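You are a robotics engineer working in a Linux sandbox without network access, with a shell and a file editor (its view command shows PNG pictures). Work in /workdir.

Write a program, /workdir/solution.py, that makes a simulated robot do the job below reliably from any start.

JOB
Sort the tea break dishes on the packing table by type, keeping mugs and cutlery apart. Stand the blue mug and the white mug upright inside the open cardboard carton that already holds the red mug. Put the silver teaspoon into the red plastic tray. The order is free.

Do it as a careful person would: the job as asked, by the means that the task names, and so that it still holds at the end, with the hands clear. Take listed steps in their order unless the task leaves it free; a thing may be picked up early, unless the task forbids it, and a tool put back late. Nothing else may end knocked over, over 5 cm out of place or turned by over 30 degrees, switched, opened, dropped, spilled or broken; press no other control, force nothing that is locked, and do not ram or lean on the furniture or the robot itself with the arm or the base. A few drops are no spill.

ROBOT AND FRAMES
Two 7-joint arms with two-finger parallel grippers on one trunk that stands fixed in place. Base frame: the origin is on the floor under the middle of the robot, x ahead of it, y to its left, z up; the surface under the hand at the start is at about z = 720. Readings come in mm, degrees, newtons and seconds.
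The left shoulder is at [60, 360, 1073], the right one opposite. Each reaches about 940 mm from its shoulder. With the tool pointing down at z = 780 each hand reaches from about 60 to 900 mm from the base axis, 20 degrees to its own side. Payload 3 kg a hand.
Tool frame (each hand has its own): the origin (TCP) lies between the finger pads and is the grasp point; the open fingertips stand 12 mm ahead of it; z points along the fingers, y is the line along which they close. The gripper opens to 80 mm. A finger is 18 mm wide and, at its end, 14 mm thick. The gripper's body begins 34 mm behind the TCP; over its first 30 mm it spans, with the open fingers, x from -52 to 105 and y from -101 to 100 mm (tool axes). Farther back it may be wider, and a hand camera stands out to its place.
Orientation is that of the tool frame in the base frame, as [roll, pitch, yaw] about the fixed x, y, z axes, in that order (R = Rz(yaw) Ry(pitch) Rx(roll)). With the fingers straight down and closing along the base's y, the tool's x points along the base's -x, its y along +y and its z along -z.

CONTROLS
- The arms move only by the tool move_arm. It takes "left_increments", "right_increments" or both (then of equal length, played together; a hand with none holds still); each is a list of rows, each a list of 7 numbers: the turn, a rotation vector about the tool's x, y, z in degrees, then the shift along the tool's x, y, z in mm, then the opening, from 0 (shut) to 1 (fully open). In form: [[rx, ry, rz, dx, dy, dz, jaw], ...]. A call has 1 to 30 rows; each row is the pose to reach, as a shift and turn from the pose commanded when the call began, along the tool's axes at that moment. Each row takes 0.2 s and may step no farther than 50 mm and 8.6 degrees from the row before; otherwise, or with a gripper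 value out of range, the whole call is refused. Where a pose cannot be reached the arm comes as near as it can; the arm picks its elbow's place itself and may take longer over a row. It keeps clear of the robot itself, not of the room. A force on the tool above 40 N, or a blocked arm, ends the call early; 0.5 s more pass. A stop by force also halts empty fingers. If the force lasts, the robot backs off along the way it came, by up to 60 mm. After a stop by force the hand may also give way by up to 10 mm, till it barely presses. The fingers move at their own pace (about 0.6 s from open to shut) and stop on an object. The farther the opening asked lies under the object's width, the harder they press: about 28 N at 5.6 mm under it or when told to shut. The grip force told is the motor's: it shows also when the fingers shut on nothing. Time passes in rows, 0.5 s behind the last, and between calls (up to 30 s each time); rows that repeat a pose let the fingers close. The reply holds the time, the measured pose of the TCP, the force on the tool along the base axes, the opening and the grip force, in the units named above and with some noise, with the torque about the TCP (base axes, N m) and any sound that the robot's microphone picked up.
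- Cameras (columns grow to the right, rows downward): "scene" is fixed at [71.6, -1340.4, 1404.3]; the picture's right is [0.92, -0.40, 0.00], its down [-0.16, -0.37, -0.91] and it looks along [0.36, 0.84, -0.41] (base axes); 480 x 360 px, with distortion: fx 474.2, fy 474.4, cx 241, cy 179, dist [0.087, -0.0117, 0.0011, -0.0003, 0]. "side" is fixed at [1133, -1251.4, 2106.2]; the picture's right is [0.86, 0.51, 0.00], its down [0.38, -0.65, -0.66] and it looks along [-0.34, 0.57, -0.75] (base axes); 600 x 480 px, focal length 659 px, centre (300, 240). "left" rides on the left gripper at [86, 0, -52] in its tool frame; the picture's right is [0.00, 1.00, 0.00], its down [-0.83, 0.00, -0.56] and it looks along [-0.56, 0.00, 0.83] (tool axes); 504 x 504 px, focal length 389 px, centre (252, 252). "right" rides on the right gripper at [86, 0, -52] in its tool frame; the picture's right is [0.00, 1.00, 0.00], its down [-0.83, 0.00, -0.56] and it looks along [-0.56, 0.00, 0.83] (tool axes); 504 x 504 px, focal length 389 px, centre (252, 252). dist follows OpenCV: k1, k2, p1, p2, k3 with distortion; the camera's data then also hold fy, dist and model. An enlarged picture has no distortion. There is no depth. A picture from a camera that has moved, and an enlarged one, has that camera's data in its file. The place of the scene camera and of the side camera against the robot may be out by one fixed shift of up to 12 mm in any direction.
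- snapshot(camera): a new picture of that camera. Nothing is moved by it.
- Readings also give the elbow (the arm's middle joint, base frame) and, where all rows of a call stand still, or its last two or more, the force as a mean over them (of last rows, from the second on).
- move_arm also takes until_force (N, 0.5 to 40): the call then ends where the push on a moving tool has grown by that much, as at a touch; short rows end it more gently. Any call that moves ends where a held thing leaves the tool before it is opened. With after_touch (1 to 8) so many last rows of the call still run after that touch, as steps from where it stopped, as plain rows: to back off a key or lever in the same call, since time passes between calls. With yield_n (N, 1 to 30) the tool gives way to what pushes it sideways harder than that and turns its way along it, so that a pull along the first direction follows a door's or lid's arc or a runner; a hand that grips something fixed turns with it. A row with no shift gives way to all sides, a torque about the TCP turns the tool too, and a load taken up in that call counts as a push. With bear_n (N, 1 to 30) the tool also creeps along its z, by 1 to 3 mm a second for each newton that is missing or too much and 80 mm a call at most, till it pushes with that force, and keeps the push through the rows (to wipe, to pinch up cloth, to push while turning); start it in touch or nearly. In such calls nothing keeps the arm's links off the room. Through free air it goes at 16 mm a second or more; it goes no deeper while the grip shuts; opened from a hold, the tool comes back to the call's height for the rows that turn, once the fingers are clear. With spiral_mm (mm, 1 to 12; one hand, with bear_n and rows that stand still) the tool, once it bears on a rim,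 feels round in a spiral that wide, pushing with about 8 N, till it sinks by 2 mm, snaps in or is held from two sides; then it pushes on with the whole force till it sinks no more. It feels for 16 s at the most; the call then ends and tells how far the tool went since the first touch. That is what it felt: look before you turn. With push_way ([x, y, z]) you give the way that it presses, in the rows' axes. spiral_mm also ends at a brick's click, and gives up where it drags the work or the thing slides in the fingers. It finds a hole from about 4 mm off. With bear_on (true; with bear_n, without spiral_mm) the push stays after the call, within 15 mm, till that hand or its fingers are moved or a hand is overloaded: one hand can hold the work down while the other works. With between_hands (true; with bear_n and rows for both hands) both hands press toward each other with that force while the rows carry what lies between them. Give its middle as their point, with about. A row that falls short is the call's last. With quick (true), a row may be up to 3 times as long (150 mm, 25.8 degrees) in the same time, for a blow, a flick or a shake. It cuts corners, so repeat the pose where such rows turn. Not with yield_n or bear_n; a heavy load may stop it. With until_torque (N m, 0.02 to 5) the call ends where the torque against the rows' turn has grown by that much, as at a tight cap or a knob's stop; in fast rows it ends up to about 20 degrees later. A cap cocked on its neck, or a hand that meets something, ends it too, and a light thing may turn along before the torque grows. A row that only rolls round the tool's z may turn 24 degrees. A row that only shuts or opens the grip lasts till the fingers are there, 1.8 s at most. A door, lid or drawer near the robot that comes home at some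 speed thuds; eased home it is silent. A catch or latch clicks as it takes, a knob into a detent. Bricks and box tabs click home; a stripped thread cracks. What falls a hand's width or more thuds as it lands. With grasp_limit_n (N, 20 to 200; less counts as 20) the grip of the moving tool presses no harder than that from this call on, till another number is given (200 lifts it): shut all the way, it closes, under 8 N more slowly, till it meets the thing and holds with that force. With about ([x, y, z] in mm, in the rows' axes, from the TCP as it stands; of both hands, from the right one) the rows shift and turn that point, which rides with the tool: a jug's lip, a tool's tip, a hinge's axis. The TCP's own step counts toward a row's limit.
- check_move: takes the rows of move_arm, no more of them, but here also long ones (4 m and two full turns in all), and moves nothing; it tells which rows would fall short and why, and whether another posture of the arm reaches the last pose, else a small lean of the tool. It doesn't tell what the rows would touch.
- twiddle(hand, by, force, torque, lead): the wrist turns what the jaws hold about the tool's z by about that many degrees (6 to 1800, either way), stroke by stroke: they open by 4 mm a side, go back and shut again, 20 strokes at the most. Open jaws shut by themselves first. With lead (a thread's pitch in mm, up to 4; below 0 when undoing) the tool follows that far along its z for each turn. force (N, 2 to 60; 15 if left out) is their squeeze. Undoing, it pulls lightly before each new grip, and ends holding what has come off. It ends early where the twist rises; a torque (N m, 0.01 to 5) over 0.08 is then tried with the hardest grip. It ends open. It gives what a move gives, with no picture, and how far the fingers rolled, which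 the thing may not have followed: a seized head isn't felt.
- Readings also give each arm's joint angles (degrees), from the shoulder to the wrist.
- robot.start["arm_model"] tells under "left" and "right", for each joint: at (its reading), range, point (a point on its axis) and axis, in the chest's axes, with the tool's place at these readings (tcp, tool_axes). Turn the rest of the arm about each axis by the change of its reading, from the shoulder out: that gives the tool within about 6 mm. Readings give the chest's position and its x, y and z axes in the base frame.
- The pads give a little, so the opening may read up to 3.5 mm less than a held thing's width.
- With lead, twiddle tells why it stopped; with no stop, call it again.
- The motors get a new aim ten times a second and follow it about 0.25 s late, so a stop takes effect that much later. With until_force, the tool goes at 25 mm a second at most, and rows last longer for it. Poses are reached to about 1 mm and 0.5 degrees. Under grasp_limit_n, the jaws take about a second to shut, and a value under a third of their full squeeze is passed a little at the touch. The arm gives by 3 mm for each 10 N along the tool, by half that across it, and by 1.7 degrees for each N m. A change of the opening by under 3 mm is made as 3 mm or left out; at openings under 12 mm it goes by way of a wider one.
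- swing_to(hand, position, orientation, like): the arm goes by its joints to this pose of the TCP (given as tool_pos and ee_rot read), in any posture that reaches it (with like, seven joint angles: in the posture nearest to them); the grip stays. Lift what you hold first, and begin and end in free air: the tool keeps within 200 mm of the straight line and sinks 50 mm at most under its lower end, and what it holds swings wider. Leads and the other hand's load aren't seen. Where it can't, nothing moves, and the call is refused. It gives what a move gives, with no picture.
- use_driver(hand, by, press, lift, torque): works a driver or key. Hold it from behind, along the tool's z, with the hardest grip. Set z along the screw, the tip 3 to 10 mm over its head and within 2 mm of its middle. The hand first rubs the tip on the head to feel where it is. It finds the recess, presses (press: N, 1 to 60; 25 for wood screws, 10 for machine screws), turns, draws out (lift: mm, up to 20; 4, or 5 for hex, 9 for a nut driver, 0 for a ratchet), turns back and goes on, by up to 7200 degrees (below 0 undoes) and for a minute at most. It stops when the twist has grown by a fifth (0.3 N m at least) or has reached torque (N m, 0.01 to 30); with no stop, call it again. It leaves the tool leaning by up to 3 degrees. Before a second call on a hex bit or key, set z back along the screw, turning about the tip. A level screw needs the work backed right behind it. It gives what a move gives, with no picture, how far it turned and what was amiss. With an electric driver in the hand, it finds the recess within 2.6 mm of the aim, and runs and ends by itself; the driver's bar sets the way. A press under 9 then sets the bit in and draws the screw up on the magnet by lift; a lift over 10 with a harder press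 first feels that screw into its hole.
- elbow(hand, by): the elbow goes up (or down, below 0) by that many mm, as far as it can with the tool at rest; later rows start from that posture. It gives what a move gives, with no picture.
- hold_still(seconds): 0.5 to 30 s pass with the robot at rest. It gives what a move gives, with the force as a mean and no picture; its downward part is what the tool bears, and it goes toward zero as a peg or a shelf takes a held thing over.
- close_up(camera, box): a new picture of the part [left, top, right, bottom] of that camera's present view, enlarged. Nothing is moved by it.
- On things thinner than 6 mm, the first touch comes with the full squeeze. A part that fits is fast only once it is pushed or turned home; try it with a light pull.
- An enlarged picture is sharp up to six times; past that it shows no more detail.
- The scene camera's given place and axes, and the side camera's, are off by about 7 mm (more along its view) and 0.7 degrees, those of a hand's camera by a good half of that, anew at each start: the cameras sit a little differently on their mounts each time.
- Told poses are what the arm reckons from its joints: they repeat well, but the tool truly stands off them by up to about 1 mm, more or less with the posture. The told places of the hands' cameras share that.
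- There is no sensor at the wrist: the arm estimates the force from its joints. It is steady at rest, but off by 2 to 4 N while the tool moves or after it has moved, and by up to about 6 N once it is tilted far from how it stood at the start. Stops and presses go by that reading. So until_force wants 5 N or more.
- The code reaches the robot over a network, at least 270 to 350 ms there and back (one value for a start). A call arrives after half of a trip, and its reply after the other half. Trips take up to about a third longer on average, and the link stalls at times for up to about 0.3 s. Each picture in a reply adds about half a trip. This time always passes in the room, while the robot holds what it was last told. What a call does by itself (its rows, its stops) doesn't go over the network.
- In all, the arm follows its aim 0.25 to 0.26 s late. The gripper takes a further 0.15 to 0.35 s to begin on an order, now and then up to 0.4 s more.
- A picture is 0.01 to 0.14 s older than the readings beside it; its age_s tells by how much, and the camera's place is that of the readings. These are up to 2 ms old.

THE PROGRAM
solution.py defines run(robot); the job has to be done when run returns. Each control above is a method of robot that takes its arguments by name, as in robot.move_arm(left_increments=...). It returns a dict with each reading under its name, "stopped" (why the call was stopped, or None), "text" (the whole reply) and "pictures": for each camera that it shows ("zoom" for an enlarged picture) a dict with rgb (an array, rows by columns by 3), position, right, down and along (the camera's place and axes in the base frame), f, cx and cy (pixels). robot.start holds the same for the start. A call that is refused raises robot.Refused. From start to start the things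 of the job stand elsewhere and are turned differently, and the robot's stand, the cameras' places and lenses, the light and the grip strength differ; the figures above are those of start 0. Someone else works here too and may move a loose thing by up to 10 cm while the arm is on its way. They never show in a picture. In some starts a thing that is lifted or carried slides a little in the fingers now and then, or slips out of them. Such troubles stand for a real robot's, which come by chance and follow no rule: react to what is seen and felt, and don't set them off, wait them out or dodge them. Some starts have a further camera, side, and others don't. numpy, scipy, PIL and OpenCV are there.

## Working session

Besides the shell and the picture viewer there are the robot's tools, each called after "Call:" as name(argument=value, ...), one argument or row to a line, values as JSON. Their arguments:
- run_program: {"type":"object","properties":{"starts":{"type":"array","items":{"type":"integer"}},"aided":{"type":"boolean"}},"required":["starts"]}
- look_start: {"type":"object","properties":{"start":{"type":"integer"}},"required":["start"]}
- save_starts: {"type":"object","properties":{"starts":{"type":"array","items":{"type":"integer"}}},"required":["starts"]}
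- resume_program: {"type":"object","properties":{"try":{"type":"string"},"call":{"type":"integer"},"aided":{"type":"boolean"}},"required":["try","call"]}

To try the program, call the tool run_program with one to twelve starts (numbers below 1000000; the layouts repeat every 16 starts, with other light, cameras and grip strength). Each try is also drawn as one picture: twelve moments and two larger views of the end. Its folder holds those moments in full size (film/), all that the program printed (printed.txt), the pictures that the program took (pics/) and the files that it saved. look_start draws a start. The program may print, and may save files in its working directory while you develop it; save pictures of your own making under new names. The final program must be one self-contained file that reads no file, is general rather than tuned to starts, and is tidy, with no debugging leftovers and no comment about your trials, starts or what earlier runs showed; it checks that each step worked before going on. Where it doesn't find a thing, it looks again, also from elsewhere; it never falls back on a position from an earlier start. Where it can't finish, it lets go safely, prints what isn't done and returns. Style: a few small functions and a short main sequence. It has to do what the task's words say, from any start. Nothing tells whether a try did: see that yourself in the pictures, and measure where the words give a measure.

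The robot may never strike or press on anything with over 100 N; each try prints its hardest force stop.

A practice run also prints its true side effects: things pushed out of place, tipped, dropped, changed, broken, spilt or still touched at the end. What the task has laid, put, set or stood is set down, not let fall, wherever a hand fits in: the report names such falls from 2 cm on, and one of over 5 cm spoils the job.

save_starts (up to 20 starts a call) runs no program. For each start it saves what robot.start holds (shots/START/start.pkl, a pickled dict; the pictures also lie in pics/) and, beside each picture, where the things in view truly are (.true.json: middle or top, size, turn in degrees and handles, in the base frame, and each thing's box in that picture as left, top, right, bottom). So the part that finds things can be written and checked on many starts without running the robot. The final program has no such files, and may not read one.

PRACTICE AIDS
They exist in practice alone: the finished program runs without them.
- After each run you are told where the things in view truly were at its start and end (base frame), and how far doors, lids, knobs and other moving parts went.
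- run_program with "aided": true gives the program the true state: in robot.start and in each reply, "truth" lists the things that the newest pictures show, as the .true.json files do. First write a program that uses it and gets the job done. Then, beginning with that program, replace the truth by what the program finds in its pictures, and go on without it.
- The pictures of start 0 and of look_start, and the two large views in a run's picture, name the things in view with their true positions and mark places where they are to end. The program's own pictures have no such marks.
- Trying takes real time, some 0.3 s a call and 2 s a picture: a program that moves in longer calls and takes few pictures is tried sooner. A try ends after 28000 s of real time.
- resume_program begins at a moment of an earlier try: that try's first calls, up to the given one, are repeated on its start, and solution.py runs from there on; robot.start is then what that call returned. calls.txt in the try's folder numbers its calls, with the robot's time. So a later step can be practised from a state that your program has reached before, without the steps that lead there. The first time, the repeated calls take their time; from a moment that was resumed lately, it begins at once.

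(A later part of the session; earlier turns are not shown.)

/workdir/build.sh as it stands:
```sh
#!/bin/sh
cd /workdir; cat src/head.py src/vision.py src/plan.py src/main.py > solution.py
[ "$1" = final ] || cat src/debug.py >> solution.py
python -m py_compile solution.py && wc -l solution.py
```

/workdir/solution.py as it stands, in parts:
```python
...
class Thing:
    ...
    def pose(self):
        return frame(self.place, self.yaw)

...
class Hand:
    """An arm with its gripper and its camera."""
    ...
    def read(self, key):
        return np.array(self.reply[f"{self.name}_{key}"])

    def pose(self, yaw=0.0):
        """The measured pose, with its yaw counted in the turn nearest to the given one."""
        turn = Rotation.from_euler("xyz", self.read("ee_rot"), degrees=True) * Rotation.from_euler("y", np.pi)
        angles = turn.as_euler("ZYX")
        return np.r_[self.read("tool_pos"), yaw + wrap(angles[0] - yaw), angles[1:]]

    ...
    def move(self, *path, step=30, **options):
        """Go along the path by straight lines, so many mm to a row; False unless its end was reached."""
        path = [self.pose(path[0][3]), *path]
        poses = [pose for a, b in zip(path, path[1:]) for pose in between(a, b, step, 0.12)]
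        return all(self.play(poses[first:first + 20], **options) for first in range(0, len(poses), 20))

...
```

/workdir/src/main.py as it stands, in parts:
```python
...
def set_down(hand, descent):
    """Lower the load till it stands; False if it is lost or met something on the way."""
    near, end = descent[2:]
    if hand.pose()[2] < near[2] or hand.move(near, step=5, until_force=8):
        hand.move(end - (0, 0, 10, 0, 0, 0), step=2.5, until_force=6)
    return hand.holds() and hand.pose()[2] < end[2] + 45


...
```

Call:
run_program(
  starts=[79,80,81,82,83,84,85,86,87,88,89,90],
)

```text
start 79: the program ran to its end; ended at 396 s after 147 calls; force stops 0; side effects: none; picture: runs/028_start79/film.png
truly, at the start (base frame, mm): mug middle [352.0, -89.0, 767.0], turned -75.0 degrees; open carton top [570.0, 376.0, 724.0], turned -98.0 degrees; mug middle [539.0, 5.0, 767.0], turned -47.0 degrees; teaspoon middle [374.0, 16.0, 727.0], turned -11.0 degrees; reject tray top [616.0, -444.0, 724.0], turned 55.0 degrees; wide carton second end flap middle [533.0, 114.0, 941.0], turned to 135.3 degrees (shut 0.0, open 120.0); wide carton second long flap middle [791.0, 345.0, 904.0], turned to 170.7 degrees (shut 0.0, open 120.0); wide carton middle [570.0, 376.0, 805.0], turned -98.0 degrees; wide carton first long flap middle [383.0, 402.0, 957.0], turned to 120.1 degrees (shut 0.0, open 120.0); shallow carton first long flap middle [780.0, -285.0, 897.0], turned to 160.6 degrees (shut 0.0, open 120.0); mug middle [636.0, 470.0, 771.0], turned -90.0 degrees; reject tray middle [616.0, -444.0, 755.0], turned 55.0 degrees
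truly, at the end (base frame, mm): mug middle [585.0, 373.0, 771.0], turned -6.0 degrees; open carton top [570.0, 376.0, 724.0], turned -98.0 degrees; mug middle [513.0, 265.0, 771.0], turned 84.0 degrees; teaspoon middle [601.0, -456.0, 731.0], turned -81.0 degrees; reject tray top [616.0, -444.0, 724.0], turned 55.0 degrees; wide carton first end flap middle [607.0, 637.0, 941.0], turned to 135.3 degrees (shut 0.0, open 120.0)
truly, parts that move: wide carton second end flap turns from 0 (shut) to 120 (open) degrees: 135.3 at the start, 135.3 to 135.3 on the way, 135.3 at the end; wide carton second long flap turns from 0 (shut) to 120 (open) degrees: 170.7 at the start, 170.7 to 170.8 on the way, 170.8 at the end; wide carton first long flap turns from 0 (shut) to 120 (open) degrees: 120.1 at the start, 120.1 to 120.2 on the way, 120.2 at the end; shallow carton first long flap turns from 0 (shut) to 120 (open) degrees: 160.6 at the start, 160.6 to 160.6 on the way, 160.6 at the end; wide carton first end flap turns from 0 (shut) to 120 (open) degrees: 135.3 at the start, 135.3 to 135.3 on the way, 135.3 at the end; shallow carton second end flap turns from 0 (shut) to 120 (open) degrees: 150.4 at the start, 150.4 to 150.4 on the way, 150.4 at the end

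start 80: the program ran to its end; ended at 312 s after 119 calls; force stops 0; side effects: none; picture: runs/028_start80/film.png
truly, at the start (base frame, mm): mug middle [392.0, -235.0, 767.0], turned -36.0 degrees; open carton top [570.0, 308.0, 724.0], turned -98.0 degrees; mug middle [615.0, -240.0, 767.0], turned -27.0 degrees; teaspoon middle [562.0, 6.0, 727.0], turned 45.0 degrees; reject tray top [563.0, -469.0, 724.0], turned 57.0 degrees; wide carton second end flap middle [533.0, 46.0, 941.0], turned to 135.3 degrees (shut 0.0, open 120.0); shallow carton first long flap middle [780.0, -353.0, 897.0], turned to 160.6 degrees (shut 0.0, open 120.0); wide carton first long flap middle [383.0, 334.0, 957.0], turned to 120.1 degrees (shut 0.0, open 120.0); reject tray middle [563.0, -469.0, 755.0], turned 57.0 degrees; wide carton middle [570.0, 308.0, 805.0], turned -98.0 degrees; wide carton second long flap middle [791.0, 277.0, 904.0], turned to 170.7 degrees (shut 0.0, open 120.0); mug middle [636.0, 402.0, 771.0], turned -90.0 degrees
truly, at the end (base frame, mm): mug middle [567.0, 327.0, 771.0], turned 121.0 degrees; open carton top [570.0, 308.0, 724.0], turned -98.0 degrees; mug middle [566.0, 196.0, 771.0], turned -62.0 degrees; teaspoon middle [571.0, -491.0, 731.0], turned -79.0 degrees; reject tray top [563.0, -469.0, 724.0], turned 57.0 degrees
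truly, parts that move: wide carton second end flap turns from 0 (shut) to 120 (open) degrees: 135.3 at the start, 135.3 to 135.3 on the way, 135.3 at the end; shallow carton first long flap turns from 0 (shut) to 120 (open) degrees: 160.6 at the start, 160.6 to 160.6 on the way, 160.6 at the end; wide carton first long flap turns from 0 (shut) to 120 (open) degrees: 120.1 at the start, 120.1 to 120.2 on the way, 120.2 at the end; wide carton second long flap turns from 0 (shut) to 120 (open) degrees: 170.7 at the start, 170.7 to 170.8 on the way, 170.8 at the end; wide carton first end flap turns from 0 (shut) to 120 (open) degrees: 135.3 at the start, 135.3 to 135.3 on the way, 135.3 at the end; shallow carton second end flap turns from 0 (shut) to 120 (open) degrees: 150.4 at the start, 150.4 to 150.4 on the way, 150.4 at the end

start 81: the program ran to its end; ended at 299 s after 117 calls; force stops 0; side effects: none; picture: runs/028_start81/film.png
truly, at the start (base frame, mm): mug middle [461.0, -44.0, 767.0], turned 156.0 degrees; mug middle [608.0, -120.0, 767.0], turned 0.0 degrees; teaspoon middle [350.0, 85.0, 727.0], turned -90.0 degrees; reject tray top [400.0, -456.0, 724.0], turned 125.0 degrees; wide carton second end flap middle [533.0, 133.0, 941.0], turned to 135.3 degrees (shut 0.0, open 120.0); shallow carton first long flap middle [780.0, -266.0, 897.0], turned to 160.6 degrees (shut 0.0, open 120.0); wide carton second long flap middle [791.0, 364.0, 904.0], turned to 170.7 degrees (shut 0.0, open 120.0); reject tray middle [400.0, -456.0, 755.0], turned 125.0 degrees; wide carton middle [570.0, 395.0, 805.0], turned -98.0 degrees; wide carton first long flap middle [383.0, 421.0, 957.0], turned to 120.1 degrees (shut 0.0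, open 120.0); mug middle [636.0, 489.0, 771.0], turned -90.0 degrees
truly, at the end (base frame, mm): mug middle [564.0, 393.0, 771.0], turned -157.0 degrees; mug middle [605.0, 250.0, 771.0], turned -25.0 degrees; teaspoon middle [389.0, -452.0, 731.0], turned -10.0 degrees; reject tray top [400.0, -456.0, 724.0], turned 125.0 degrees; wide carton first end flap middle [607.0, 656.0, 941.0], turned to 135.3 degrees (shut 0.0, open 120.0)
truly, parts that move: wide carton second end flap turns from 0 (shut) to 120 (open) degrees: 135.3 at the start, 135.3 to 135.3 on the way, 135.3 at the end; shallow carton first long flap turns from 0 (shut) to 120 (open) degrees: 160.6 at the start, 160.6 to 160.6 on the way, 160.6 at the end; wide carton second long flap turns from 0 (shut) to 120 (open) degrees: 170.7 at the start, 170.7 to 170.8 on the way, 170.8 at the end; wide carton first long flap turns from 0 (shut) to 120 (open) degrees: 120.1 at the start, 120.1 to 120.2 on the way, 120.2 at the end; wide carton first end flap turns from 0 (shut) to 120 (open) degrees: 135.3 at the start, 135.3 to 135.3 on the way, 135.3 at the end

start 82: the program ran to its end; ended at 400 s after 147 calls; force stops 0; side effects: none; picture: runs/028_start82/film.png
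truly, at the start (base frame, mm): mug middle [353.0, -196.0, 767.0], turned 20.0 degrees; mug middle [567.0, -66.0, 767.0], turned -117.0 degrees; teaspoon middle [400.0, -87.0, 727.0], turned 170.0 degrees; reject tray top [494.0, -623.0, 724.0], turned 74.0 degrees; wide carton second end flap middle [610.0, 19.0, 941.0], turned to 135.3 degrees (shut 0.0, open 120.0); wide carton second long flap middle [868.0, 249.0, 904.0], turned to 170.7 degrees (shut 0.0, open 120.0); wide carton middle [647.0, 280.0, 805.0], turned -98.0 degrees; wide carton first long flap middle [460.0, 306.0, 957.0], turned to 120.1 degrees (shut 0.0, open 120.0); shallow carton first long flap middle [857.0, -381.0, 897.0], turned to 160.6 degrees (shut 0.0, open 120.0); reject tray middle [494.0, -623.0, 755.0], turned 74.0 degrees; mug middle [713.0, 374.0, 771.0], turned -90.0 degrees
truly, at the end (base frame, mm): mug middle [638.0, 295.0, 771.0], turned 116.0 degrees; mug middle [683.0, 173.0, 771.0], turned -6.0 degrees; teaspoon middle [489.0, -625.0, 731.0], turned 28.0 degrees; reject tray top [494.0, -623.0, 724.0], turned 74.0 degrees
truly, parts that move: wide carton second end flap turns from 0 (shut) to 120 (open) degrees: 135.3 at the start, 135.3 to 135.3 on the way, 135.3 at the end; wide carton second long flap turns from 0 (shut) to 120 (open) degrees: 170.7 at the start, 170.7 to 170.8 on the way, 170.8 at the end; wide carton first long flap turns from 0 (shut) to 120 (open) degrees: 120.1 at the start, 120.1 to 120.2 on the way, 120.2 at the end; shallow carton first long flap turns from 0 (shut) to 120 (open) degrees: 160.6 at the start, 160.6 to 160.6 on the way, 160.6 at the end; wide carton first end flap turns from 0 (shut) to 120 (open) degrees: 135.3 at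 the start, 135.3 to 135.3 on the way, 135.3 at the end

start 83: the program ran to its end; ended at 361 s after 140 calls; force stops 0; side effects: none; picture: runs/028_start83/film.png
truly, at the start (base frame, mm): mug middle [294.0, -232.0, 767.0], turned -121.0 degrees; open carton top [520.0, 241.0, 724.0], turned -98.0 degrees; mug middle [549.0, -116.0, 767.0], turned -58.0 degrees; teaspoon middle [418.0, -176.0, 727.0], turned -118.0 degrees; reject tray top [537.0, -421.0, 724.0], turned -85.0 degrees; wide carton second end flap middle [483.0, -20.0, 941.0], turned to 135.3 degrees (shut 0.0, open 120.0); reject tray middle [537.0, -421.0, 755.0], turned -85.0 degrees; wide carton first long flap middle [333.0, 267.0, 957.0], turned to 120.1 degrees (shut 0.0, open 120.0); wide carton middle [520.0, 241.0, 805.0], turned -98.0 degrees; shallow carton first long flap middle [730.0, -420.0, 897.0], turned to 160.6 degrees (shut 0.0, open 120.0); wide carton second long flap middle [741.0, 210.0, 904.0], turned to 170.7 degrees (shut 0.0, open 120.0); mug middle [586.0, 335.0, 771.0], turned -90.0 degrees
truly, at the end (base frame, mm): mug middle [554.0, 184.0, 771.0], turned -85.0 degrees; open carton top [520.0, 241.0, 724.0], turned -98.0 degrees; mug middle [506.0, 305.0, 771.0], turned -34.0 degrees; teaspoon middle [531.0, -420.0, 731.0], turned -39.0 degrees; reject tray top [537.0, -421.0, 724.0], turned -85.0 degrees
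truly, parts that move: wide carton second end flap turns from 0 (shut) to 120 (open) degrees: 135.3 at the start, 135.3 to 135.3 on the way, 135.3 at the end; wide carton first long flap turns from 0 (shut) to 120 (open) degrees: 120.1 at the start, 120.1 to 120.2 on the way, 120.2 at the end; shallow carton first long flap turns from 0 (shut) to 120 (open) degrees: 160.6 at the start, 160.6 to 160.6 on the way, 160.6 at the end; wide carton second long flap turns from 0 (shut) to 120 (open) degrees: 170.7 at the start, 170.7 to 170.8 on the way, 170.8 at the end; wide carton first end flap turns from 0 (shut) to 120 (open) degrees: 135.3 at the start, 135.3 to 135.3 on the way, 135.3 at the end

start 84: the program ran to its end; ended at 379 s after 147 calls; force stops 0; side effects: none; picture: runs/028_start84/film.png
truly, at the start (base frame, mm): mug middle [362.0, -108.0, 767.0], turned 1.0 degrees; mug middle [470.0, 31.0, 767.0], turned -159.0 degrees; teaspoon middle [300.0, 130.0, 727.0], turned -90.0 degrees; reject tray top [540.0, -464.0, 724.0], turned 34.0 degrees; wide carton second end flap middle [483.0, 179.0, 941.0], turned to 135.3 degrees (shut 0.0, open 120.0); shallow carton first long flap middle [730.0, -221.0, 897.0], turned to 160.6 degrees (shut 0.0, open 120.0); wide carton second long flap middle [741.0, 409.0, 904.0], turned to 170.7 degrees (shut 0.0, open 120.0); reject tray middle [540.0, -464.0, 755.0], turned 34.0 degrees; wide carton middle [520.0, 440.0, 805.0], turned -98.0 degrees; mug middle [586.0, 534.0, 771.0], turned -90.0 degrees; wide carton first long flap middle [333.0, 466.0, 957.0], turned to 120.1 degrees (shut 0.0, open 120.0); shallow carton first end flap middle [973.0, 24.0, 905.0], turned to 150.4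 degrees (shut 0.0, open 120.0); shallow carton second end flap middle [927.0, -504.0, 905.0], turned to 150.4 degrees (shut 0.0, open 120.0); shallow carton middle [950.0, -240.0, 795.0], turned -95.0 degrees
truly, at the end (base frame, mm): mug middle [512.0, 453.0, 771.0], turned 99.0 degrees; open carton top [520.0, 440.0, 724.0], turned -98.0 degrees; mug middle [450.0, 334.0, 771.0], turned -143.0 degrees; teaspoon middle [566.0, -443.0, 731.0], turned -117.0 degrees; reject tray top [540.0, -464.0, 724.0], turned 34.0 degrees; wide carton first end flap middle [557.0, 701.0, 941.0], turned to 135.3 degrees (shut 0.0, open 120.0)
truly, parts that move: wide carton second end flap turns from 0 (shut) to 120 (open) degrees: 135.3 at the start, 135.3 to 135.3 on the way, 135.3 at the end; shallow carton first long flap turns from 0 (shut) to 120 (open) degrees: 160.6 at the start, 160.6 to 160.6 on the way, 160.6 at the end; wide carton second long flap turns from 0 (shut) to 120 (open) degrees: 170.7 at the start, 170.7 to 170.8 on the way, 170.8 at the end; wide carton first long flap turns from 0 (shut) to 120 (open) degrees: 120.1 at the start, 120.1 to 120.2 on the way, 120.2 at the end; shallow carton first end flap turns from 0 (shut) to 120 (open) degrees: 150.4 at the start, 150.4 to 150.4 on the way, 150.4 at the end; shallow carton second end flap turns from 0 (shut) to 120 (open) degrees: 150.4 at the start, 150.4 to 150.4 on the way, 150.4 at the end; wide carton first end flap turns from 0 (shut) to 120 (open) degrees: 135.3 at the start, 135.3 to 135.3 on the way, 135.3 at the end

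start 85: the program ran to its end; ended at 371 s after 146 calls; force stops 1, the hardest at 40 N; side effects: none; picture: runs/028_start85/film.png
truly, at the start (base frame, mm): mug middle [407.0, -37.0, 767.0], turned 96.0 degrees; mug middle [514.0, -230.0, 767.0], turned 134.0 degrees; teaspoon middle [310.0, -110.0, 727.0], turned 94.0 degrees; reject tray top [359.0, -475.0, 724.0], turned -1.0 degrees; wide carton second end flap middle [483.0, 30.0, 941.0], turned to 135.3 degrees (shut 0.0, open 120.0); shallow carton first long flap middle [730.0, -369.0, 897.0], turned to 160.6 degrees (shut 0.0, open 120.0); wide carton second long flap middle [741.0, 261.0, 904.0], turned to 170.7 degrees (shut 0.0, open 120.0); reject tray middle [359.0, -475.0, 755.0], turned -1.0 degrees; shallow carton first end flap middle [973.0, -124.0, 905.0], turned to 150.4 degrees (shut 0.0, open 120.0); wide carton middle [520.0, 292.0, 805.0], turned -98.0 degrees; wide carton first long flap middle [333.0, 318.0, 957.0], turned to 120.1 degrees (shut 0.0, open 120.0)
truly, at the end (base frame, mm): mug middle [469.0, 277.0, 771.0], turned 114.0 degrees; open carton top [520.0, 292.0, 724.0], turned -98.0 degrees; mug middle [561.0, 182.0, 771.0], turned 171.0 degrees; teaspoon middle [359.0, -478.0, 731.0], turned -32.0 degrees; reject tray top [359.0, -475.0, 724.0], turned -1.0 degrees; wide carton first end flap middle [557.0, 553.0, 941.0], turned to 135.3 degrees (shut 0.0, open 120.0)
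truly, parts that move: wide carton second end flap turns from 0 (shut) to 120 (open) degrees: 135.3 at the start, 135.3 to 135.3 on the way, 135.3 at the end; shallow carton first long flap turns from 0 (shut) to 120 (open) degrees: 160.6 at the start, 160.6 to 160.6 on the way, 160.6 at the end; wide carton second long flap turns from 0 (shut) to 120 (open) degrees: 170.7 at the start, 170.7 to 170.8 on the way, 170.8 at the end; shallow carton first end flap turns from 0 (shut) to 120 (open) degrees: 150.4 at the start, 150.4 to 150.4 on the way, 150.4 at the end; wide carton first long flap turns from 0 (shut) to 120 (open) degrees: 120.1 at the start, 120.1 to 120.2 on the way, 120.2 at the end; wide carton first end flap turns from 0 (shut) to 120 (open) degrees: 135.3 at the start, 135.3 to 135.3 on the way, 135.3 at the end

start 86: the program ran to its end; ended at 297 s after 119 calls; force stops 0; side effects: none; picture: runs/028_start86/film.png
truly, at the start (base frame, mm): mug middle [408.0, -26.0, 767.0], turned 1.0 degrees; open carton top [620.0, 458.0, 724.0], turned -98.0 degrees; mug middle [553.0, -5.0, 767.0], turned -6.0 degrees; teaspoon middle [400.0, 148.0, 727.0], turned -90.0 degrees; reject tray top [493.0, -335.0, 724.0], turned 33.0 degrees; wide carton second end flap middle [583.0, 196.0, 941.0], turned to 135.3 degrees (shut 0.0, open 120.0); wide carton first long flap middle [433.0, 484.0, 957.0], turned to 120.1 degrees (shut 0.0, open 120.0); shallow carton first long flap middle [830.0, -203.0, 897.0], turned to 160.6 degrees (shut 0.0, open 120.0); reject tray middle [493.0, -335.0, 755.0], turned 33.0 degrees; wide carton middle [620.0, 458.0, 805.0], turned -98.0 degrees; wide carton second long flap middle [841.0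, 427.0, 904.0], turned to 170.7 degrees (shut 0.0, open 120.0); mug middle [686.0, 552.0, 771.0], turned -90.0 degrees
truly, at the end (base frame, mm): mug middle [612.0, 476.0, 771.0], turned 115.0 degrees; open carton top [620.0, 458.0, 724.0], turned -98.0 degrees; mug middle [652.0, 340.0, 771.0], turned -51.0 degrees; teaspoon middle [498.0, -338.0, 731.0], turned -12.0 degrees; reject tray top [493.0, -335.0, 724.0], turned 33.0 degrees; wide carton first long flap middle [433.0, 484.0, 957.0], turned to 120.2 degrees (shut 0.0, open 120.0); wide carton first end flap middle [657.0, 719.0, 941.0], turned to 135.3 degrees (shut 0.0, open 120.0)
truly, parts that move: wide carton second end flap turns from 0 (shut) to 120 (open) degrees: 135.3 at the start, 135.3 to 135.3 on the way, 135.3 at the end; wide carton first long flap turns from 0 (shut) to 120 (open) degrees: 120.1 at the start, 120.1 to 120.2 on the way, 120.2 at the end; shallow carton first long flap turns from 0 (shut) to 120 (open) degrees: 160.6 at the start, 160.6 to 160.6 on the way, 160.6 at the end; wide carton second long flap turns from 0 (shut) to 120 (open) degrees: 170.7 at the start, 170.7 to 170.8 on the way, 170.8 at the end; wide carton first end flap turns from 0 (shut) to 120 (open) degrees: 135.3 at the start, 135.3 to 135.3 on the way, 135.3 at the end

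start 87: the program ran to its end; ended at 306 s after 119 calls; force stops 0; side effects: none; picture: runs/028_start87/film.png
truly, at the start (base frame, mm): mug middle [330.0, -247.0, 767.0], turned -168.0 degrees; open carton top [570.0, 217.0, 724.0], turned -98.0 degrees; mug middle [508.0, -281.0, 767.0], turned -132.0 degrees; teaspoon middle [501.0, -130.0, 727.0], turned -156.0 degrees; reject tray top [615.0, -503.0, 724.0], turned 3.0 degrees; wide carton second end flap middle [533.0, -44.0, 941.0], turned to 135.3 degrees (shut 0.0, open 120.0); wide carton second long flap middle [791.0, 186.0, 904.0], turned to 170.7 degrees (shut 0.0, open 120.0); reject tray middle [615.0, -503.0, 755.0], turned 3.0 degrees; wide carton middle [570.0, 217.0, 805.0], turned -98.0 degrees; wide carton first long flap middle [383.0, 243.0, 957.0], turned to 120.1 degrees (shut 0.0, open 120.0); shallow carton first long flap middle [780.0, -444.0, 897.0], turned to 160.6 degrees (shut 0.0, open 120.0); mug middle [636.0, 311.0, 771.0], turned -90.0 degrees
truly, at the end (base frame, mm): mug middle [552.0, 202.0, 771.0], turned -141.0 degrees; open carton top [570.0, 217.0, 724.0], turned -98.0 degrees; mug middle [543.0, 101.0, 771.0], turned -131.0 degrees; teaspoon middle [625.0, -508.0, 731.0], turned 137.0 degrees; reject tray top [615.0, -503.0, 724.0], turned 3.0 degrees
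truly, parts that move: wide carton second end flap turns from 0 (shut) to 120 (open) degrees: 135.3 at the start, 135.3 to 135.3 on the way, 135.3 at the end; wide carton second long flap turns from 0 (shut) to 120 (open) degrees: 170.7 at the start, 170.7 to 170.8 on the way, 170.8 at the end; wide carton first long flap turns from 0 (shut) to 120 (open) degrees: 120.1 at the start, 120.1 to 120.2 on the way, 120.2 at the end; shallow carton first long flap turns from 0 (shut) to 120 (open) degrees: 160.6 at the start, 160.6 to 160.6 on the way, 160.6 at the end; wide carton first end flap turns from 0 (shut) to 120 (open) degrees: 135.3 at the start, 135.3 to 135.3 on the way, 135.3 at the end

start 88: the program ran to its end; ended at 299 s after 118 calls; force stops 0; side effects: none; picture: runs/028_start88/film.png
truly, at the start (base frame, mm): mug middle [509.0, 37.0, 767.0], turned 155.0 degrees; open carton top [620.0, 433.0, 724.0], turned -98.0 degrees; mug middle [675.0, -18.0, 767.0], turned -56.0 degrees; teaspoon middle [400.0, 123.0, 727.0], turned -90.0 degrees; reject tray top [671.0, -287.0, 724.0], turned -107.0 degrees; wide carton second end flap middle [583.0, 172.0, 941.0], turned to 135.3 degrees (shut 0.0, open 120.0); shallow carton first long flap middle [830.0, -228.0, 897.0], turned to 160.6 degrees (shut 0.0, open 120.0); wide carton first long flap middle [433.0, 459.0, 957.0], turned to 120.1 degrees (shut 0.0, open 120.0); reject tray middle [671.0, -287.0, 755.0], turned -107.0 degrees; wide carton middle [620.0, 433.0, 805.0], turned -98.0 degrees; wide carton second long flap middle [841.0, 402.0, 904.0], turned to 170.7 degrees (shut 0.0, open 120.0)
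truly, at the end (base frame, mm): mug middle [604.0, 426.0, 771.0], turned -158.0 degrees; open carton top [620.0, 433.0, 724.0], turned -98.0 degrees; mug middle [619.0, 287.0, 771.0], turned -157.0 degrees; teaspoon middle [674.0, -284.0, 731.0], turned -153.0 degrees; reject tray top [671.0, -287.0, 724.0], turned -107.0 degrees; wide carton first end flap middle [657.0, 694.0, 941.0], turned to 135.3 degrees (shut 0.0, open 120.0)
truly, parts that move: wide carton second end flap turns from 0 (shut) to 120 (open) degrees: 135.3 at the start, 135.3 to 135.3 on the way, 135.3 at the end; shallow carton first long flap turns from 0 (shut) to 120 (open) degrees: 160.6 at the start, 160.6 to 160.6 on the way, 160.6 at the end; wide carton first long flap turns from 0 (shut) to 120 (open) degrees: 120.1 at the start, 120.1 to 120.2 on the way, 120.2 at the end; wide carton second long flap turns from 0 (shut) to 120 (open) degrees: 170.7 at the start, 170.7 to 170.8 on the way, 170.8 at the end; wide carton first end flap turns from 0 (shut) to 120 (open) degrees: 135.3 at the start, 135.3 to 135.3 on the way, 135.3 at the end; shallow carton first end flap turns from 0 (shut) to 120 (open) degrees: 150.4 at the start, 150.4 to 150.4 on the way, 150.4 at the end

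start 89: the program ran to its end; ended at 306 s after 119 calls; force stops 0; side effects: none; picture: runs/028_start89/film.png
truly, at the start (base frame, mm): mug middle [384.0, 8.0, 767.0], turned 109.0 degrees; open carton top [570.0, 481.0, 724.0], turned -98.0 degrees; mug middle [538.0, 41.0, 767.0], turned -114.0 degrees; teaspoon middle [350.0, 171.0, 727.0], turned -90.0 degrees; reject tray top [548.0, -452.0, 724.0], turned -34.0 degrees; wide carton second end flap middle [533.0, 219.0, 941.0], turned to 135.3 degrees (shut 0.0, open 120.0); wide carton first long flap middle [383.0, 507.0, 957.0], turned to 120.1 degrees (shut 0.0, open 120.0); shallow carton first long flap middle [780.0, -180.0, 897.0], turned to 160.6 degrees (shut 0.0, open 120.0); wide carton second long flap middle [791.0, 450.0, 904.0], turned to 170.7 degrees (shut 0.0, open 120.0); wide carton middle [570.0, 481.0, 805.0], turned -98.0 degrees; mug middle [636.0, 575.0, 771.0], turned -90.0 degrees; reject tray middle [548.0, -452.0, 755.0], turned -34.0 degrees
truly, at the end (base frame, mm): mug middle [558.0, 495.0, 771.0], turned 122.0 degrees; open carton top [570.0, 481.0, 724.0], turned -98.0 degrees; mug middle [609.0, 380.0, 771.0], turned 13.0 degrees; teaspoon middle [542.0, -445.0, 731.0], turned -79.0 degrees; reject tray top [548.0, -452.0, 724.0], turned -34.0 degrees; wide carton first end flap middle [607.0, 742.0, 941.0], turned to 135.3 degrees (shut 0.0, open 120.0); wide carton first long flap middle [383.0, 507.0, 957.0], turned to 120.2 degrees (shut 0.0, open 120.0)
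truly, parts that move: wide carton second end flap turns from 0 (shut) to 120 (open) degrees: 135.3 at the start, 135.3 to 135.3 on the way, 135.3 at the end; wide carton first long flap turns from 0 (shut) to 120 (open) degrees: 120.1 at the start, 120.1 to 120.2 on the way, 120.2 at the end; shallow carton first long flap turns from 0 (shut) to 120 (open) degrees: 160.6 at the start, 160.6 to 160.6 on the way, 160.6 at the end; wide carton second long flap turns from 0 (shut) to 120 (open) degrees: 170.7 at the start, 170.7 to 170.8 on the way, 170.8 at the end; wide carton first end flap turns from 0 (shut) to 120 (open) degrees: 135.3 at the start, 135.3 to 135.3 on the way, 135.3 at the end; shallow carton second end flap turns from 0 (shut) to 120 (open) degrees: 150.4 at the start, 150.4 to 150.4 on the way, 150.4 at the end

start 90: the program ran to its end; ended at 635 s after 252 calls; force stops 1, the hardest at 40 N; side effects: none; picture: runs/028_start90/film.png
truly, at the start (base frame, mm): mug middle [335.0, -356.0, 767.0], turned 9.0 degrees; open carton top [520.0, 237.0, 724.0], turned -98.0 degrees; mug middle [530.0, -88.0, 767.0], turned 99.0 degrees; teaspoon middle [375.0, -106.0, 727.0], turned 38.0 degrees; reject tray top [321.0, -655.0, 724.0], turned -6.0 degrees; wide carton second end flap middle [483.0, -24.0, 941.0], turned to 135.3 degrees (shut 0.0, open 120.0); wide carton second long flap middle [741.0, 206.0, 904.0], turned to 170.7 degrees (shut 0.0, open 120.0); wide carton middle [520.0, 237.0, 805.0], turned -98.0 degrees; reject tray middle [321.0, -655.0, 755.0], turned -6.0 degrees; shallow carton first long flap middle [730.0, -424.0, 897.0], turned to 160.6 degrees (shut 0.0, open 120.0); shallow carton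 first end flap middle [973.0, -179.0, 905.0], turned to 150.4 degrees (shut 0.0, open 120.0); wide carton first long flap middle [333.0, 263.0, 957.0], turned to 120.1 degrees (shut 0.0, open 120.0); mug middle [586.0, 331.0, 771.0], turned -90.0 degrees
truly, at the end (base frame, mm): mug middle [556.0, 179.0, 771.0], turned 47.0 degrees; open carton top [520.0, 237.0, 724.0], turned -98.0 degrees; mug middle [481.0, 347.0, 771.0], turned 165.0 degrees; teaspoon middle [316.0, -652.0, 731.0], turned 24.0 degrees; reject tray top [320.0, -653.0, 724.0], turned -6.0 degrees
truly, parts that move: wide carton second end flap turns from 0 (shut) to 120 (open) degrees: 135.3 at the start, 135.3 to 135.3 on the way, 135.3 at the end; wide carton second long flap turns from 0 (shut) to 120 (open) degrees: 170.7 at the start, 170.7 to 170.8 on the way, 170.8 at the end; shallow carton first long flap turns from 0 (shut) to 120 (open) degrees: 160.6 at the start, 160.6 to 160.6 on the way, 160.6 at the end; shallow carton first end flap turns from 0 (shut) to 120 (open) degrees: 150.4 at the start, 150.4 to 150.4 on the way, 150.4 at the end; wide carton first long flap turns from 0 (shut) to 120 (open) degrees: 120.1 at the start, 120.1 to 120.2 on the way, 120.2 at the end; wide carton first end flap turns from 0 (shut) to 120 (open) degrees: 135.3 at the start, 135.3 to 135.3 on the way, 135.3 at the end
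The teaspoon slipped out of the fingers; looking for it again.
```

View /workdir/runs/028_start90/film.png

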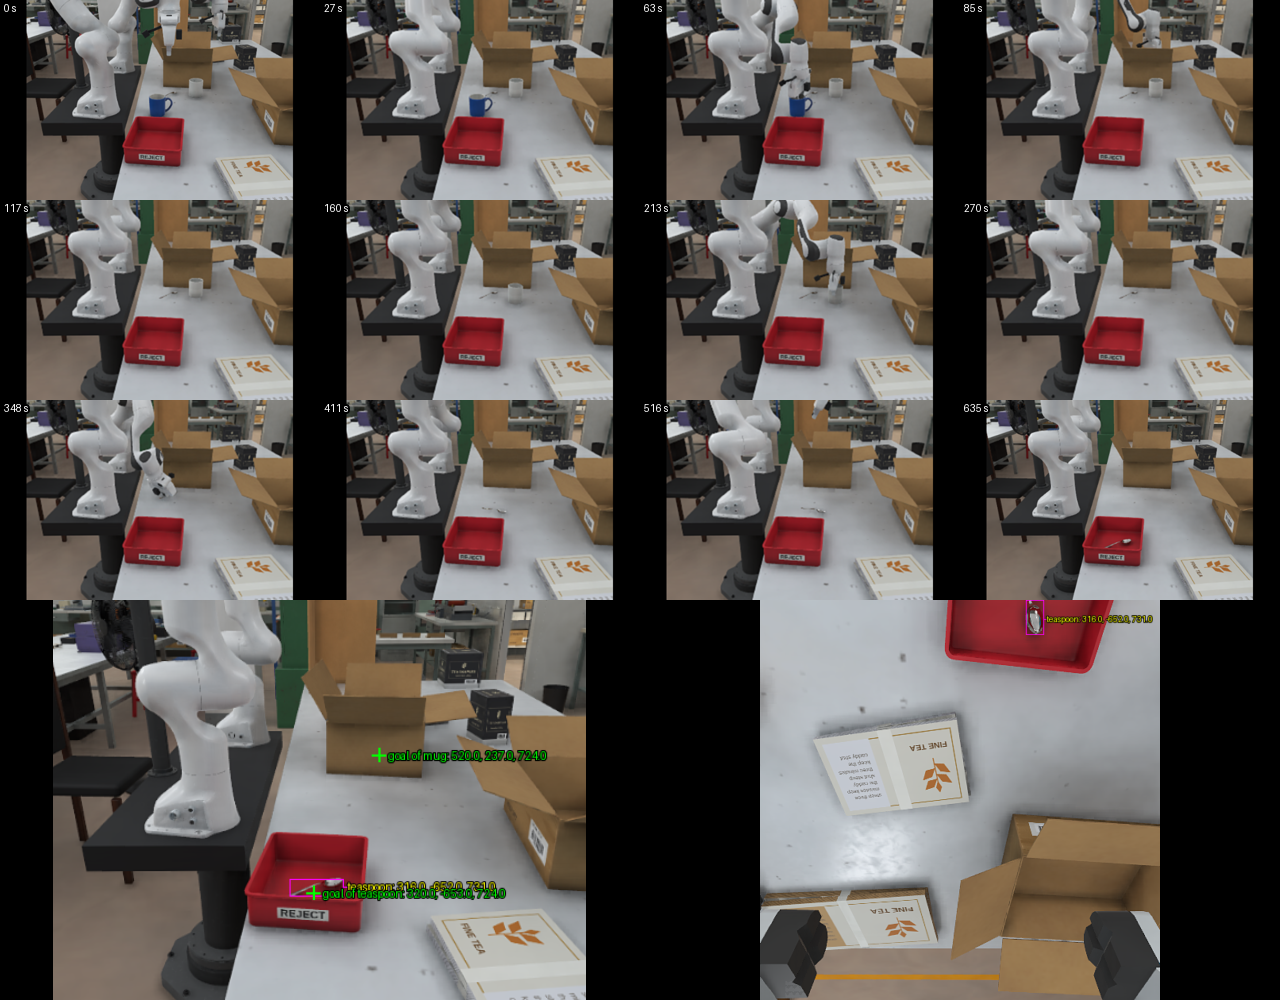

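```bash
cd /workdir; for d in 028_start90 028_start85; do echo $d; awk '/^[0-9]/{c=substr($4,1,2); d=$2-p; p=$2; printf "%s%s%.1f ", $1, (c=="mo"?"m":(c=="sw"?"S":"p")), d} END{print ""}' runs/$d/calls.txt; done; ls runs/028_start90/pics | tr '\n' ' ' | sed 's/[0-9_a-z]*\.json //g'
```

```text
028_start90
1m1.3 2m1.4 3S2.8 4S3.8 5m4.0 6p0.3 7m2.7 8p0.3 9m1.6 10p0.4 11S4.3 12m4.0 13p0.3 14m2.1 15p0.3 16m2.2 17p0.3 18S4.2 19m11.7 20S5.3 21m3.4 22p0.3 23m1.3 24m4.8 25m1.6 26m2.0 27m1.4 28m1.4 29m2.8 30m4.8 31m1.0 32m2.2 33m4.9 34m2.6 35m4.8 36m1.7 37m1.9 38m3.6 39S3.8 40m3.9 41p0.4 42m2.6 43p0.3 44m1.6 45p0.3 46S4.3 47m4.1 48p0.3 49m2.5 50p0.3 51m2.1 52p0.4 53S1.9 54m11.6 55S3.2 56m3.6 57p0.3 58m1.6 59m3.8 60S3.1 61m3.9 62p0.4 63m2.5 64p0.4 65m1.7 66p0.3 67S4.4 68m3.8 69p0.4 70m2.1 71p0.4 72m2.1 73p0.3 74S4.2 75m16.1 76S4.3 77m3.2 78p0.4 79m1.2 80m4.9 81m1.9 82m2.0 83m1.5 84m1.4 85m2.8 86m4.8 87m1.3 88m2.0 89m4.8 90m2.6 91m4.8 92m1.3 93m1.9 94m3.6 95S3.4 96m3.9 97p0.3 98m2.5 99p0.3 100m1.7 101p0.3 102S4.3 103m3.8 104p0.3 105m2.2 106p0.3 107m2.2 108p0.4 109S4.2 110m10.9 111p0.3 112m2.6 113p0.3 114m3.3 115p0.3 116S2.9 117m3.5 118p0.3 119m2.9 120p0.4 121m3.3 122p0.3 123S2.0 124m16.2 125S4.9 126m3.6 127p0.4 128m1.1 129m4.9 130m1.8 131m2.2 132m1.0 133m3.2 134m3.0 135m1.9 136m3.9 137S4.5 138m4.0 139p0.4 140m2.5 141p0.3 142m1.7 143p0.3 144S4.5 145m3.8 146p0.4 147m2.8 148p0.4 149m2.4 150p0.3 151S4.2 152m10.4 153p0.3 154m3.4 155p0.3 156m3.3 157p0.3 158S2.4 159m4.2 160p0.3 161m2.9 162p0.3 163m2.8 164p0.2 165S2.2 166m11.6 167S3.5 168m3.4 169p0.3 170m1.2 171m4.8 172m1.8 173m1.8 174m1.0 175m0.8 176m1.8 177m4.1 178S2.8 179m3.8 180p0.3 181m3.3 182p0.4 183m1.8 184p0.3 185S5.1 186m3.8 187p0.3 188m2.2 189p0.4 190m2.5 191p0.3 192S2.8 193m9.8 194p0.3 195m2.8 196p0.3 197m2.6 198p0.3 199S2.2 200m4.2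 201p0.4 202m2.2 203p0.3 204m3.3 205p0.3 206S2.0 207m11.8 208S2.7 209m3.6 210p0.3 211m1.1 212m4.9 213m1.8 214m2.0 215m1.0 216m1.5 217m1.6 218m3.4 219m2.6 220m4.8 221m2.1 222m1.8 223m3.9 224S2.3 225m3.8 226p0.3 227m2.6 228p0.3 229m1.6 230p0.3 231S4.4 232m3.9 233p0.3 234m2.2 235p0.3 236m2.1 237p0.3 238S4.2 239m10.5 240p0.3 241m3.3 242p0.3 243m3.3 244p0.4 245S2.1 246m3.5 247p0.3 248m2.2 249p0.4 250m2.6 251p0.3 252S1.9 
028_start85
1m1.7 2m1.4 3S2.9 4S3.8 5m3.9 6p0.3 7m2.6 8p0.3 9m2.5 10p0.3 11S5.1 12m4.0 13p0.3 14m2.2 15p0.3 16m2.1 17p0.3 18S4.2 19m10.7 20S3.1 21m3.4 22p0.4 23m1.2 24m4.8 25m1.8 26m1.8 27m1.6 28m1.4 29m2.9 30m4.0 31m2.0 32m4.8 33m2.6 34m4.9 35m2.3 36m1.9 37m3.5 38S4.1 39m4.0 40p0.3 41m2.6 42p0.3 43m2.1 44p0.4 45S2.1 46m4.0 47p0.3 48m2.2 49p0.4 50m1.8 51p0.3 52S2.1 53m13.2 54S4.3 55m3.2 56p0.3 57m1.2 58m4.9 59m1.6 60m1.8 61m1.4 62m1.4 63m2.9 64m4.2 65m2.0 66m5.6 67m2.4 68m4.8 69m2.3 70m1.9 71m4.3 72S3.5 73m4.6 74p0.3 75m2.6 76p0.3 77m1.7 78p0.3 79S4.4 80m4.1 81p0.3 82m2.2 83p0.3 84m2.1 85p0.3 86S2.0 87m14.0 88S4.4 89m3.5 90p0.3 91m1.2 92m4.8 93m1.9 94m1.8 95m1.0 96m1.8 97m3.1 98m1.9 99m4.4 100S4.6 101m4.3 102p0.3 103m2.6 104p0.3 105m1.9 106p0.3 107S2.2 108m3.8 109p0.3 110m2.2 111p0.3 112m2.5 113p0.3 114S2.8 115m11.3 116S3.8 117m3.7 118p0.3 119m1.2 120m4.8 121m1.8 122m2.0 123m1.1 124m1.0 125m1.6 126m4.7 127m2.6 128m4.8 129m2.1 130m2.0 131m4.1 132S2.8 133m3.9 134p0.3 135m3.3 136p0.4 137m2.1 138p0.3 139S2.1 140m3.9 141p0.3 142m2.2 143p0.3 144m2.1 145p0.3 146S4.2 
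000_left.png 000_right.png 000_scene.png 000_side.png 008_left.png 010_left.png 012_left.png 017_right.png 019_right.png 021_right.png 029_left.png 055_left.png 057_left.png 059_left.png 063_right.png 066_right.png 068_right.png 074_right.png 081_left.png 083_left.png 085_left.png 089_right.png 091_right.png 093_right.png 100_left.png 123_left.png 125_left.png 127_left.png 130_right.png 133_right.png 135_right.png 139_left.png 141_left.png 143_left.png 146_right.png 149_right.png 151_right.png 157_left.png 171_left.png 173_left.png 175_left.png 178_right.png 180_right.png 182_right.png 186_left.png 188_left.png 191_left.png 194_right.png 196_right.png 198_right.png 204_right.png 216_left.png 218_left.png 220_left.png 223_right.png 225_right.png 228_right.png 231_left.png 233_left.png 235_left.png 239_right.png 241_right.png 243_right.png 248_right.png 266_left.png 268_left.png 270_left.png 273_right.png 275_right.png 277_right.png 281_left.png 283_left.png 285_left.png 288_right.png 290_right.png 292_right.png 
```

```bash
cd /workdir; ./build.sh final; cat >> solution.py <<'E'


def run(robot):
    hand = Hand(robot, "right"); hand.opening = 0
    top = hand.pose(); rng = np.random.default_rng(0)
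    out = {2.5: [], 1.2: []}
    for i in range(40):
        step = (2.5, 1.2)[i % 2]
        p = top + np.r_[rng.uniform(-6, 6, 2), rng.uniform(-2, 4), 0, 0, 0]
        hand.move(p, step=10)
        hand.move(np.r_[p[:2], 728, p[3:]], step=step, until_force=6)
        s = hand.reply["stopped"] or "none"
        out[step].append(("HARD" if "passed its limit" in s else "soft" if "changed" in s else s[:30]) + f"@{hand.pose()[2]:.1f}")
    for k, v in out.items(): print(k, " ".join(v))
    print(hand.reply["text"].split("\n")[-2:], hand.read("grip_width"))
E
```

```text
892 solution.py
```

Call:
resume_program(
  try="024_start74",
  call=129,
)

```text
start 74: the program ran to its end; ended at 511 s after 80 calls; force stops 3, the hardest at 40 N; side effects: teaspoon is still touched; picture: runs/029_start74/film.png
truly, at the start (base frame, mm): mug middle [335.0, -356.0, 767.0], turned 9.0 degrees; open carton top [520.0, 237.0, 724.0], turned -98.0 degrees; mug middle [530.0, -88.0, 767.0], turned 99.0 degrees; teaspoon middle [375.0, -106.0, 727.0], turned 38.0 degrees; reject tray top [321.0, -655.0, 724.0], turned -6.0 degrees; wide carton second end flap middle [483.0, -24.0, 941.0], turned to 135.3 degrees (shut 0.0, open 120.0); reject tray middle [321.0, -655.0, 755.0], turned -6.0 degrees; wide carton first long flap middle [333.0, 263.0, 957.0], turned to 120.1 degrees (shut 0.0, open 120.0); shallow carton first long flap middle [730.0, -424.0, 897.0], turned to 160.6 degrees (shut 0.0, open 120.0); wide carton middle [520.0, 237.0, 805.0], turned -98.0 degrees; wide carton second long flap middle [741.0, 206.0, 904.0], turned to 170.7 degrees (shut 0.0, open 120.0)
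truly, at the end (base frame, mm): mug middle [561.0, 182.0, 771.0], turned 49.0 degrees; open carton top [520.0, 237.0, 724.0], turned -98.0 degrees; mug middle [482.0, 296.0, 771.0], turned 118.0 degrees; teaspoon middle [297.0, -628.0, 731.0], turned 129.0 degrees; reject tray top [321.0, -655.0, 724.0], turned -6.0 degrees; reject tray middle [321.0, -655.0, 755.0], turned -6.0 degrees; banded leaflet pack middle [647.0, -901.0, 727.0], turned -80.0 degrees; banded leaflet pack middle [649.0, -902.0, 742.0], turned -82.0 degrees
truly, parts that move: wide carton second end flap turns from 0 (shut) to 120 (open) degrees: 135.3 at the start, 135.3 to 135.3 on the way, 135.3 at the end; wide carton first long flap turns from 0 (shut) to 120 (open) degrees: 120.1 at the start, 120.1 to 120.2 on the way, 120.2 at the end; shallow carton first long flap turns from 0 (shut) to 120 (open) degrees: 160.6 at the start, 160.6 to 160.6 on the way, 160.6 at the end; wide carton second long flap turns from 0 (shut) to 120 (open) degrees: 170.7 at the start, 170.7 to 170.8 on the way, 170.8 at the end; wide carton first end flap turns from 0 (shut) to 120 (open) degrees: 135.3 at the start, 135.3 to 135.3 on the way, 135.3 at the end; shallow carton first end flap turns from 0 (shut) to 120 (open) degrees: 150.4 at the start, 150.4 to 150.4 on the way, 150.4 at the end
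2.5 soft@737.8 HARD@737.6 soft@737.8 soft@737.7 soft@737.9 soft@737.6 HARD@737.6 soft@737.6 soft@737.7 soft@737.7 soft@737.6 soft@737.8 soft@737.8 soft@737.5 soft@738.0 soft@737.6 soft@737.7 soft@737.5 soft@737.9 HARD@738.3
1.2 soft@737.5 soft@737.7 soft@738.1 soft@737.7 soft@737.7 soft@737.5 soft@737.8 soft@737.7 soft@737.7 soft@737.6 soft@737.7 soft@737.5 soft@737.5 soft@737.8 soft@737.5 soft@737.7 soft@737.7 soft@737.7 soft@737.7 soft@737.7
['stops so far: 3, the hardest at 40 N', "stopped in row 9 (right hand): the force on the tool changed by as much as was asked; the commanded pose now lies on the row's line, as far along as the tool got"] 6.0
```

```bash
cd /workdir; cp solution.py tmp/probe2.py; ./build.sh final; md5sum solution.py
```

```text
892 solution.py
704fa201f9a7f634c9c0bc9510bcc71d  solution.py
```

```bash
cd /workdir; cp -r src tmp/src_028; python - <<'E'
p='src/main.py'; s=open(p).read()
old='''    """Lower the load till it stands; False if it is lost or met something on the way."""
    near, end = descent[2:]
    if hand.pose()[2] < near[2] or hand.move(near, step=5, until_force=8):
        hand.move(end - (0, 0, 10, 0, 0, 0), step=2.5, until_force=6)
'''
new='''    """Lower the load ever more slowly till it stands; False if it is lost or met something on the way."""
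    (near, end), up = descent[2:], np.eye(6)[2]
    for pose, step, force in ((near, 5, 8), (end + 12 * up, 2.5, 6), (end - 10 * up, 1.2, 6)):
        if hand.pose()[2] > pose[2] and not hand.move(pose, step=step, until_force=force):
            break
'''
assert s.count(old)==1
open(p,'w').write(s.replace(old,new))
E
./build.sh final; diff tmp/sol_final_a.py solution.py; cp solution.py tmp/sol_final_b.py; md5sum solution.py
```

```text
893 solution.py
797,800c797,801
<     """Lower the load till it stands; False if it is lost or met something on the way."""
<     near, end = descent[2:]
<     if hand.pose()[2] < near[2] or hand.move(near, step=5, until_force=8):
<         hand.move(end - (0, 0, 10, 0, 0, 0), step=2.5, until_force=6)
---
>     """Lower the load ever more slowly till it stands; False if it is lost or met something on the way."""
>     (near, end), up = descent[2:], np.eye(6)[2]
>     for pose, step, force in ((near, 5, 8), (end + 12 * up, 2.5, 6), (end - 10 * up, 1.2, 6)):
>         if hand.pose()[2] > pose[2] and not hand.move(pose, step=step, until_force=force):
>             break
25f9f09bdf6ab659e4c38ef34e7e12b5  solution.py
```

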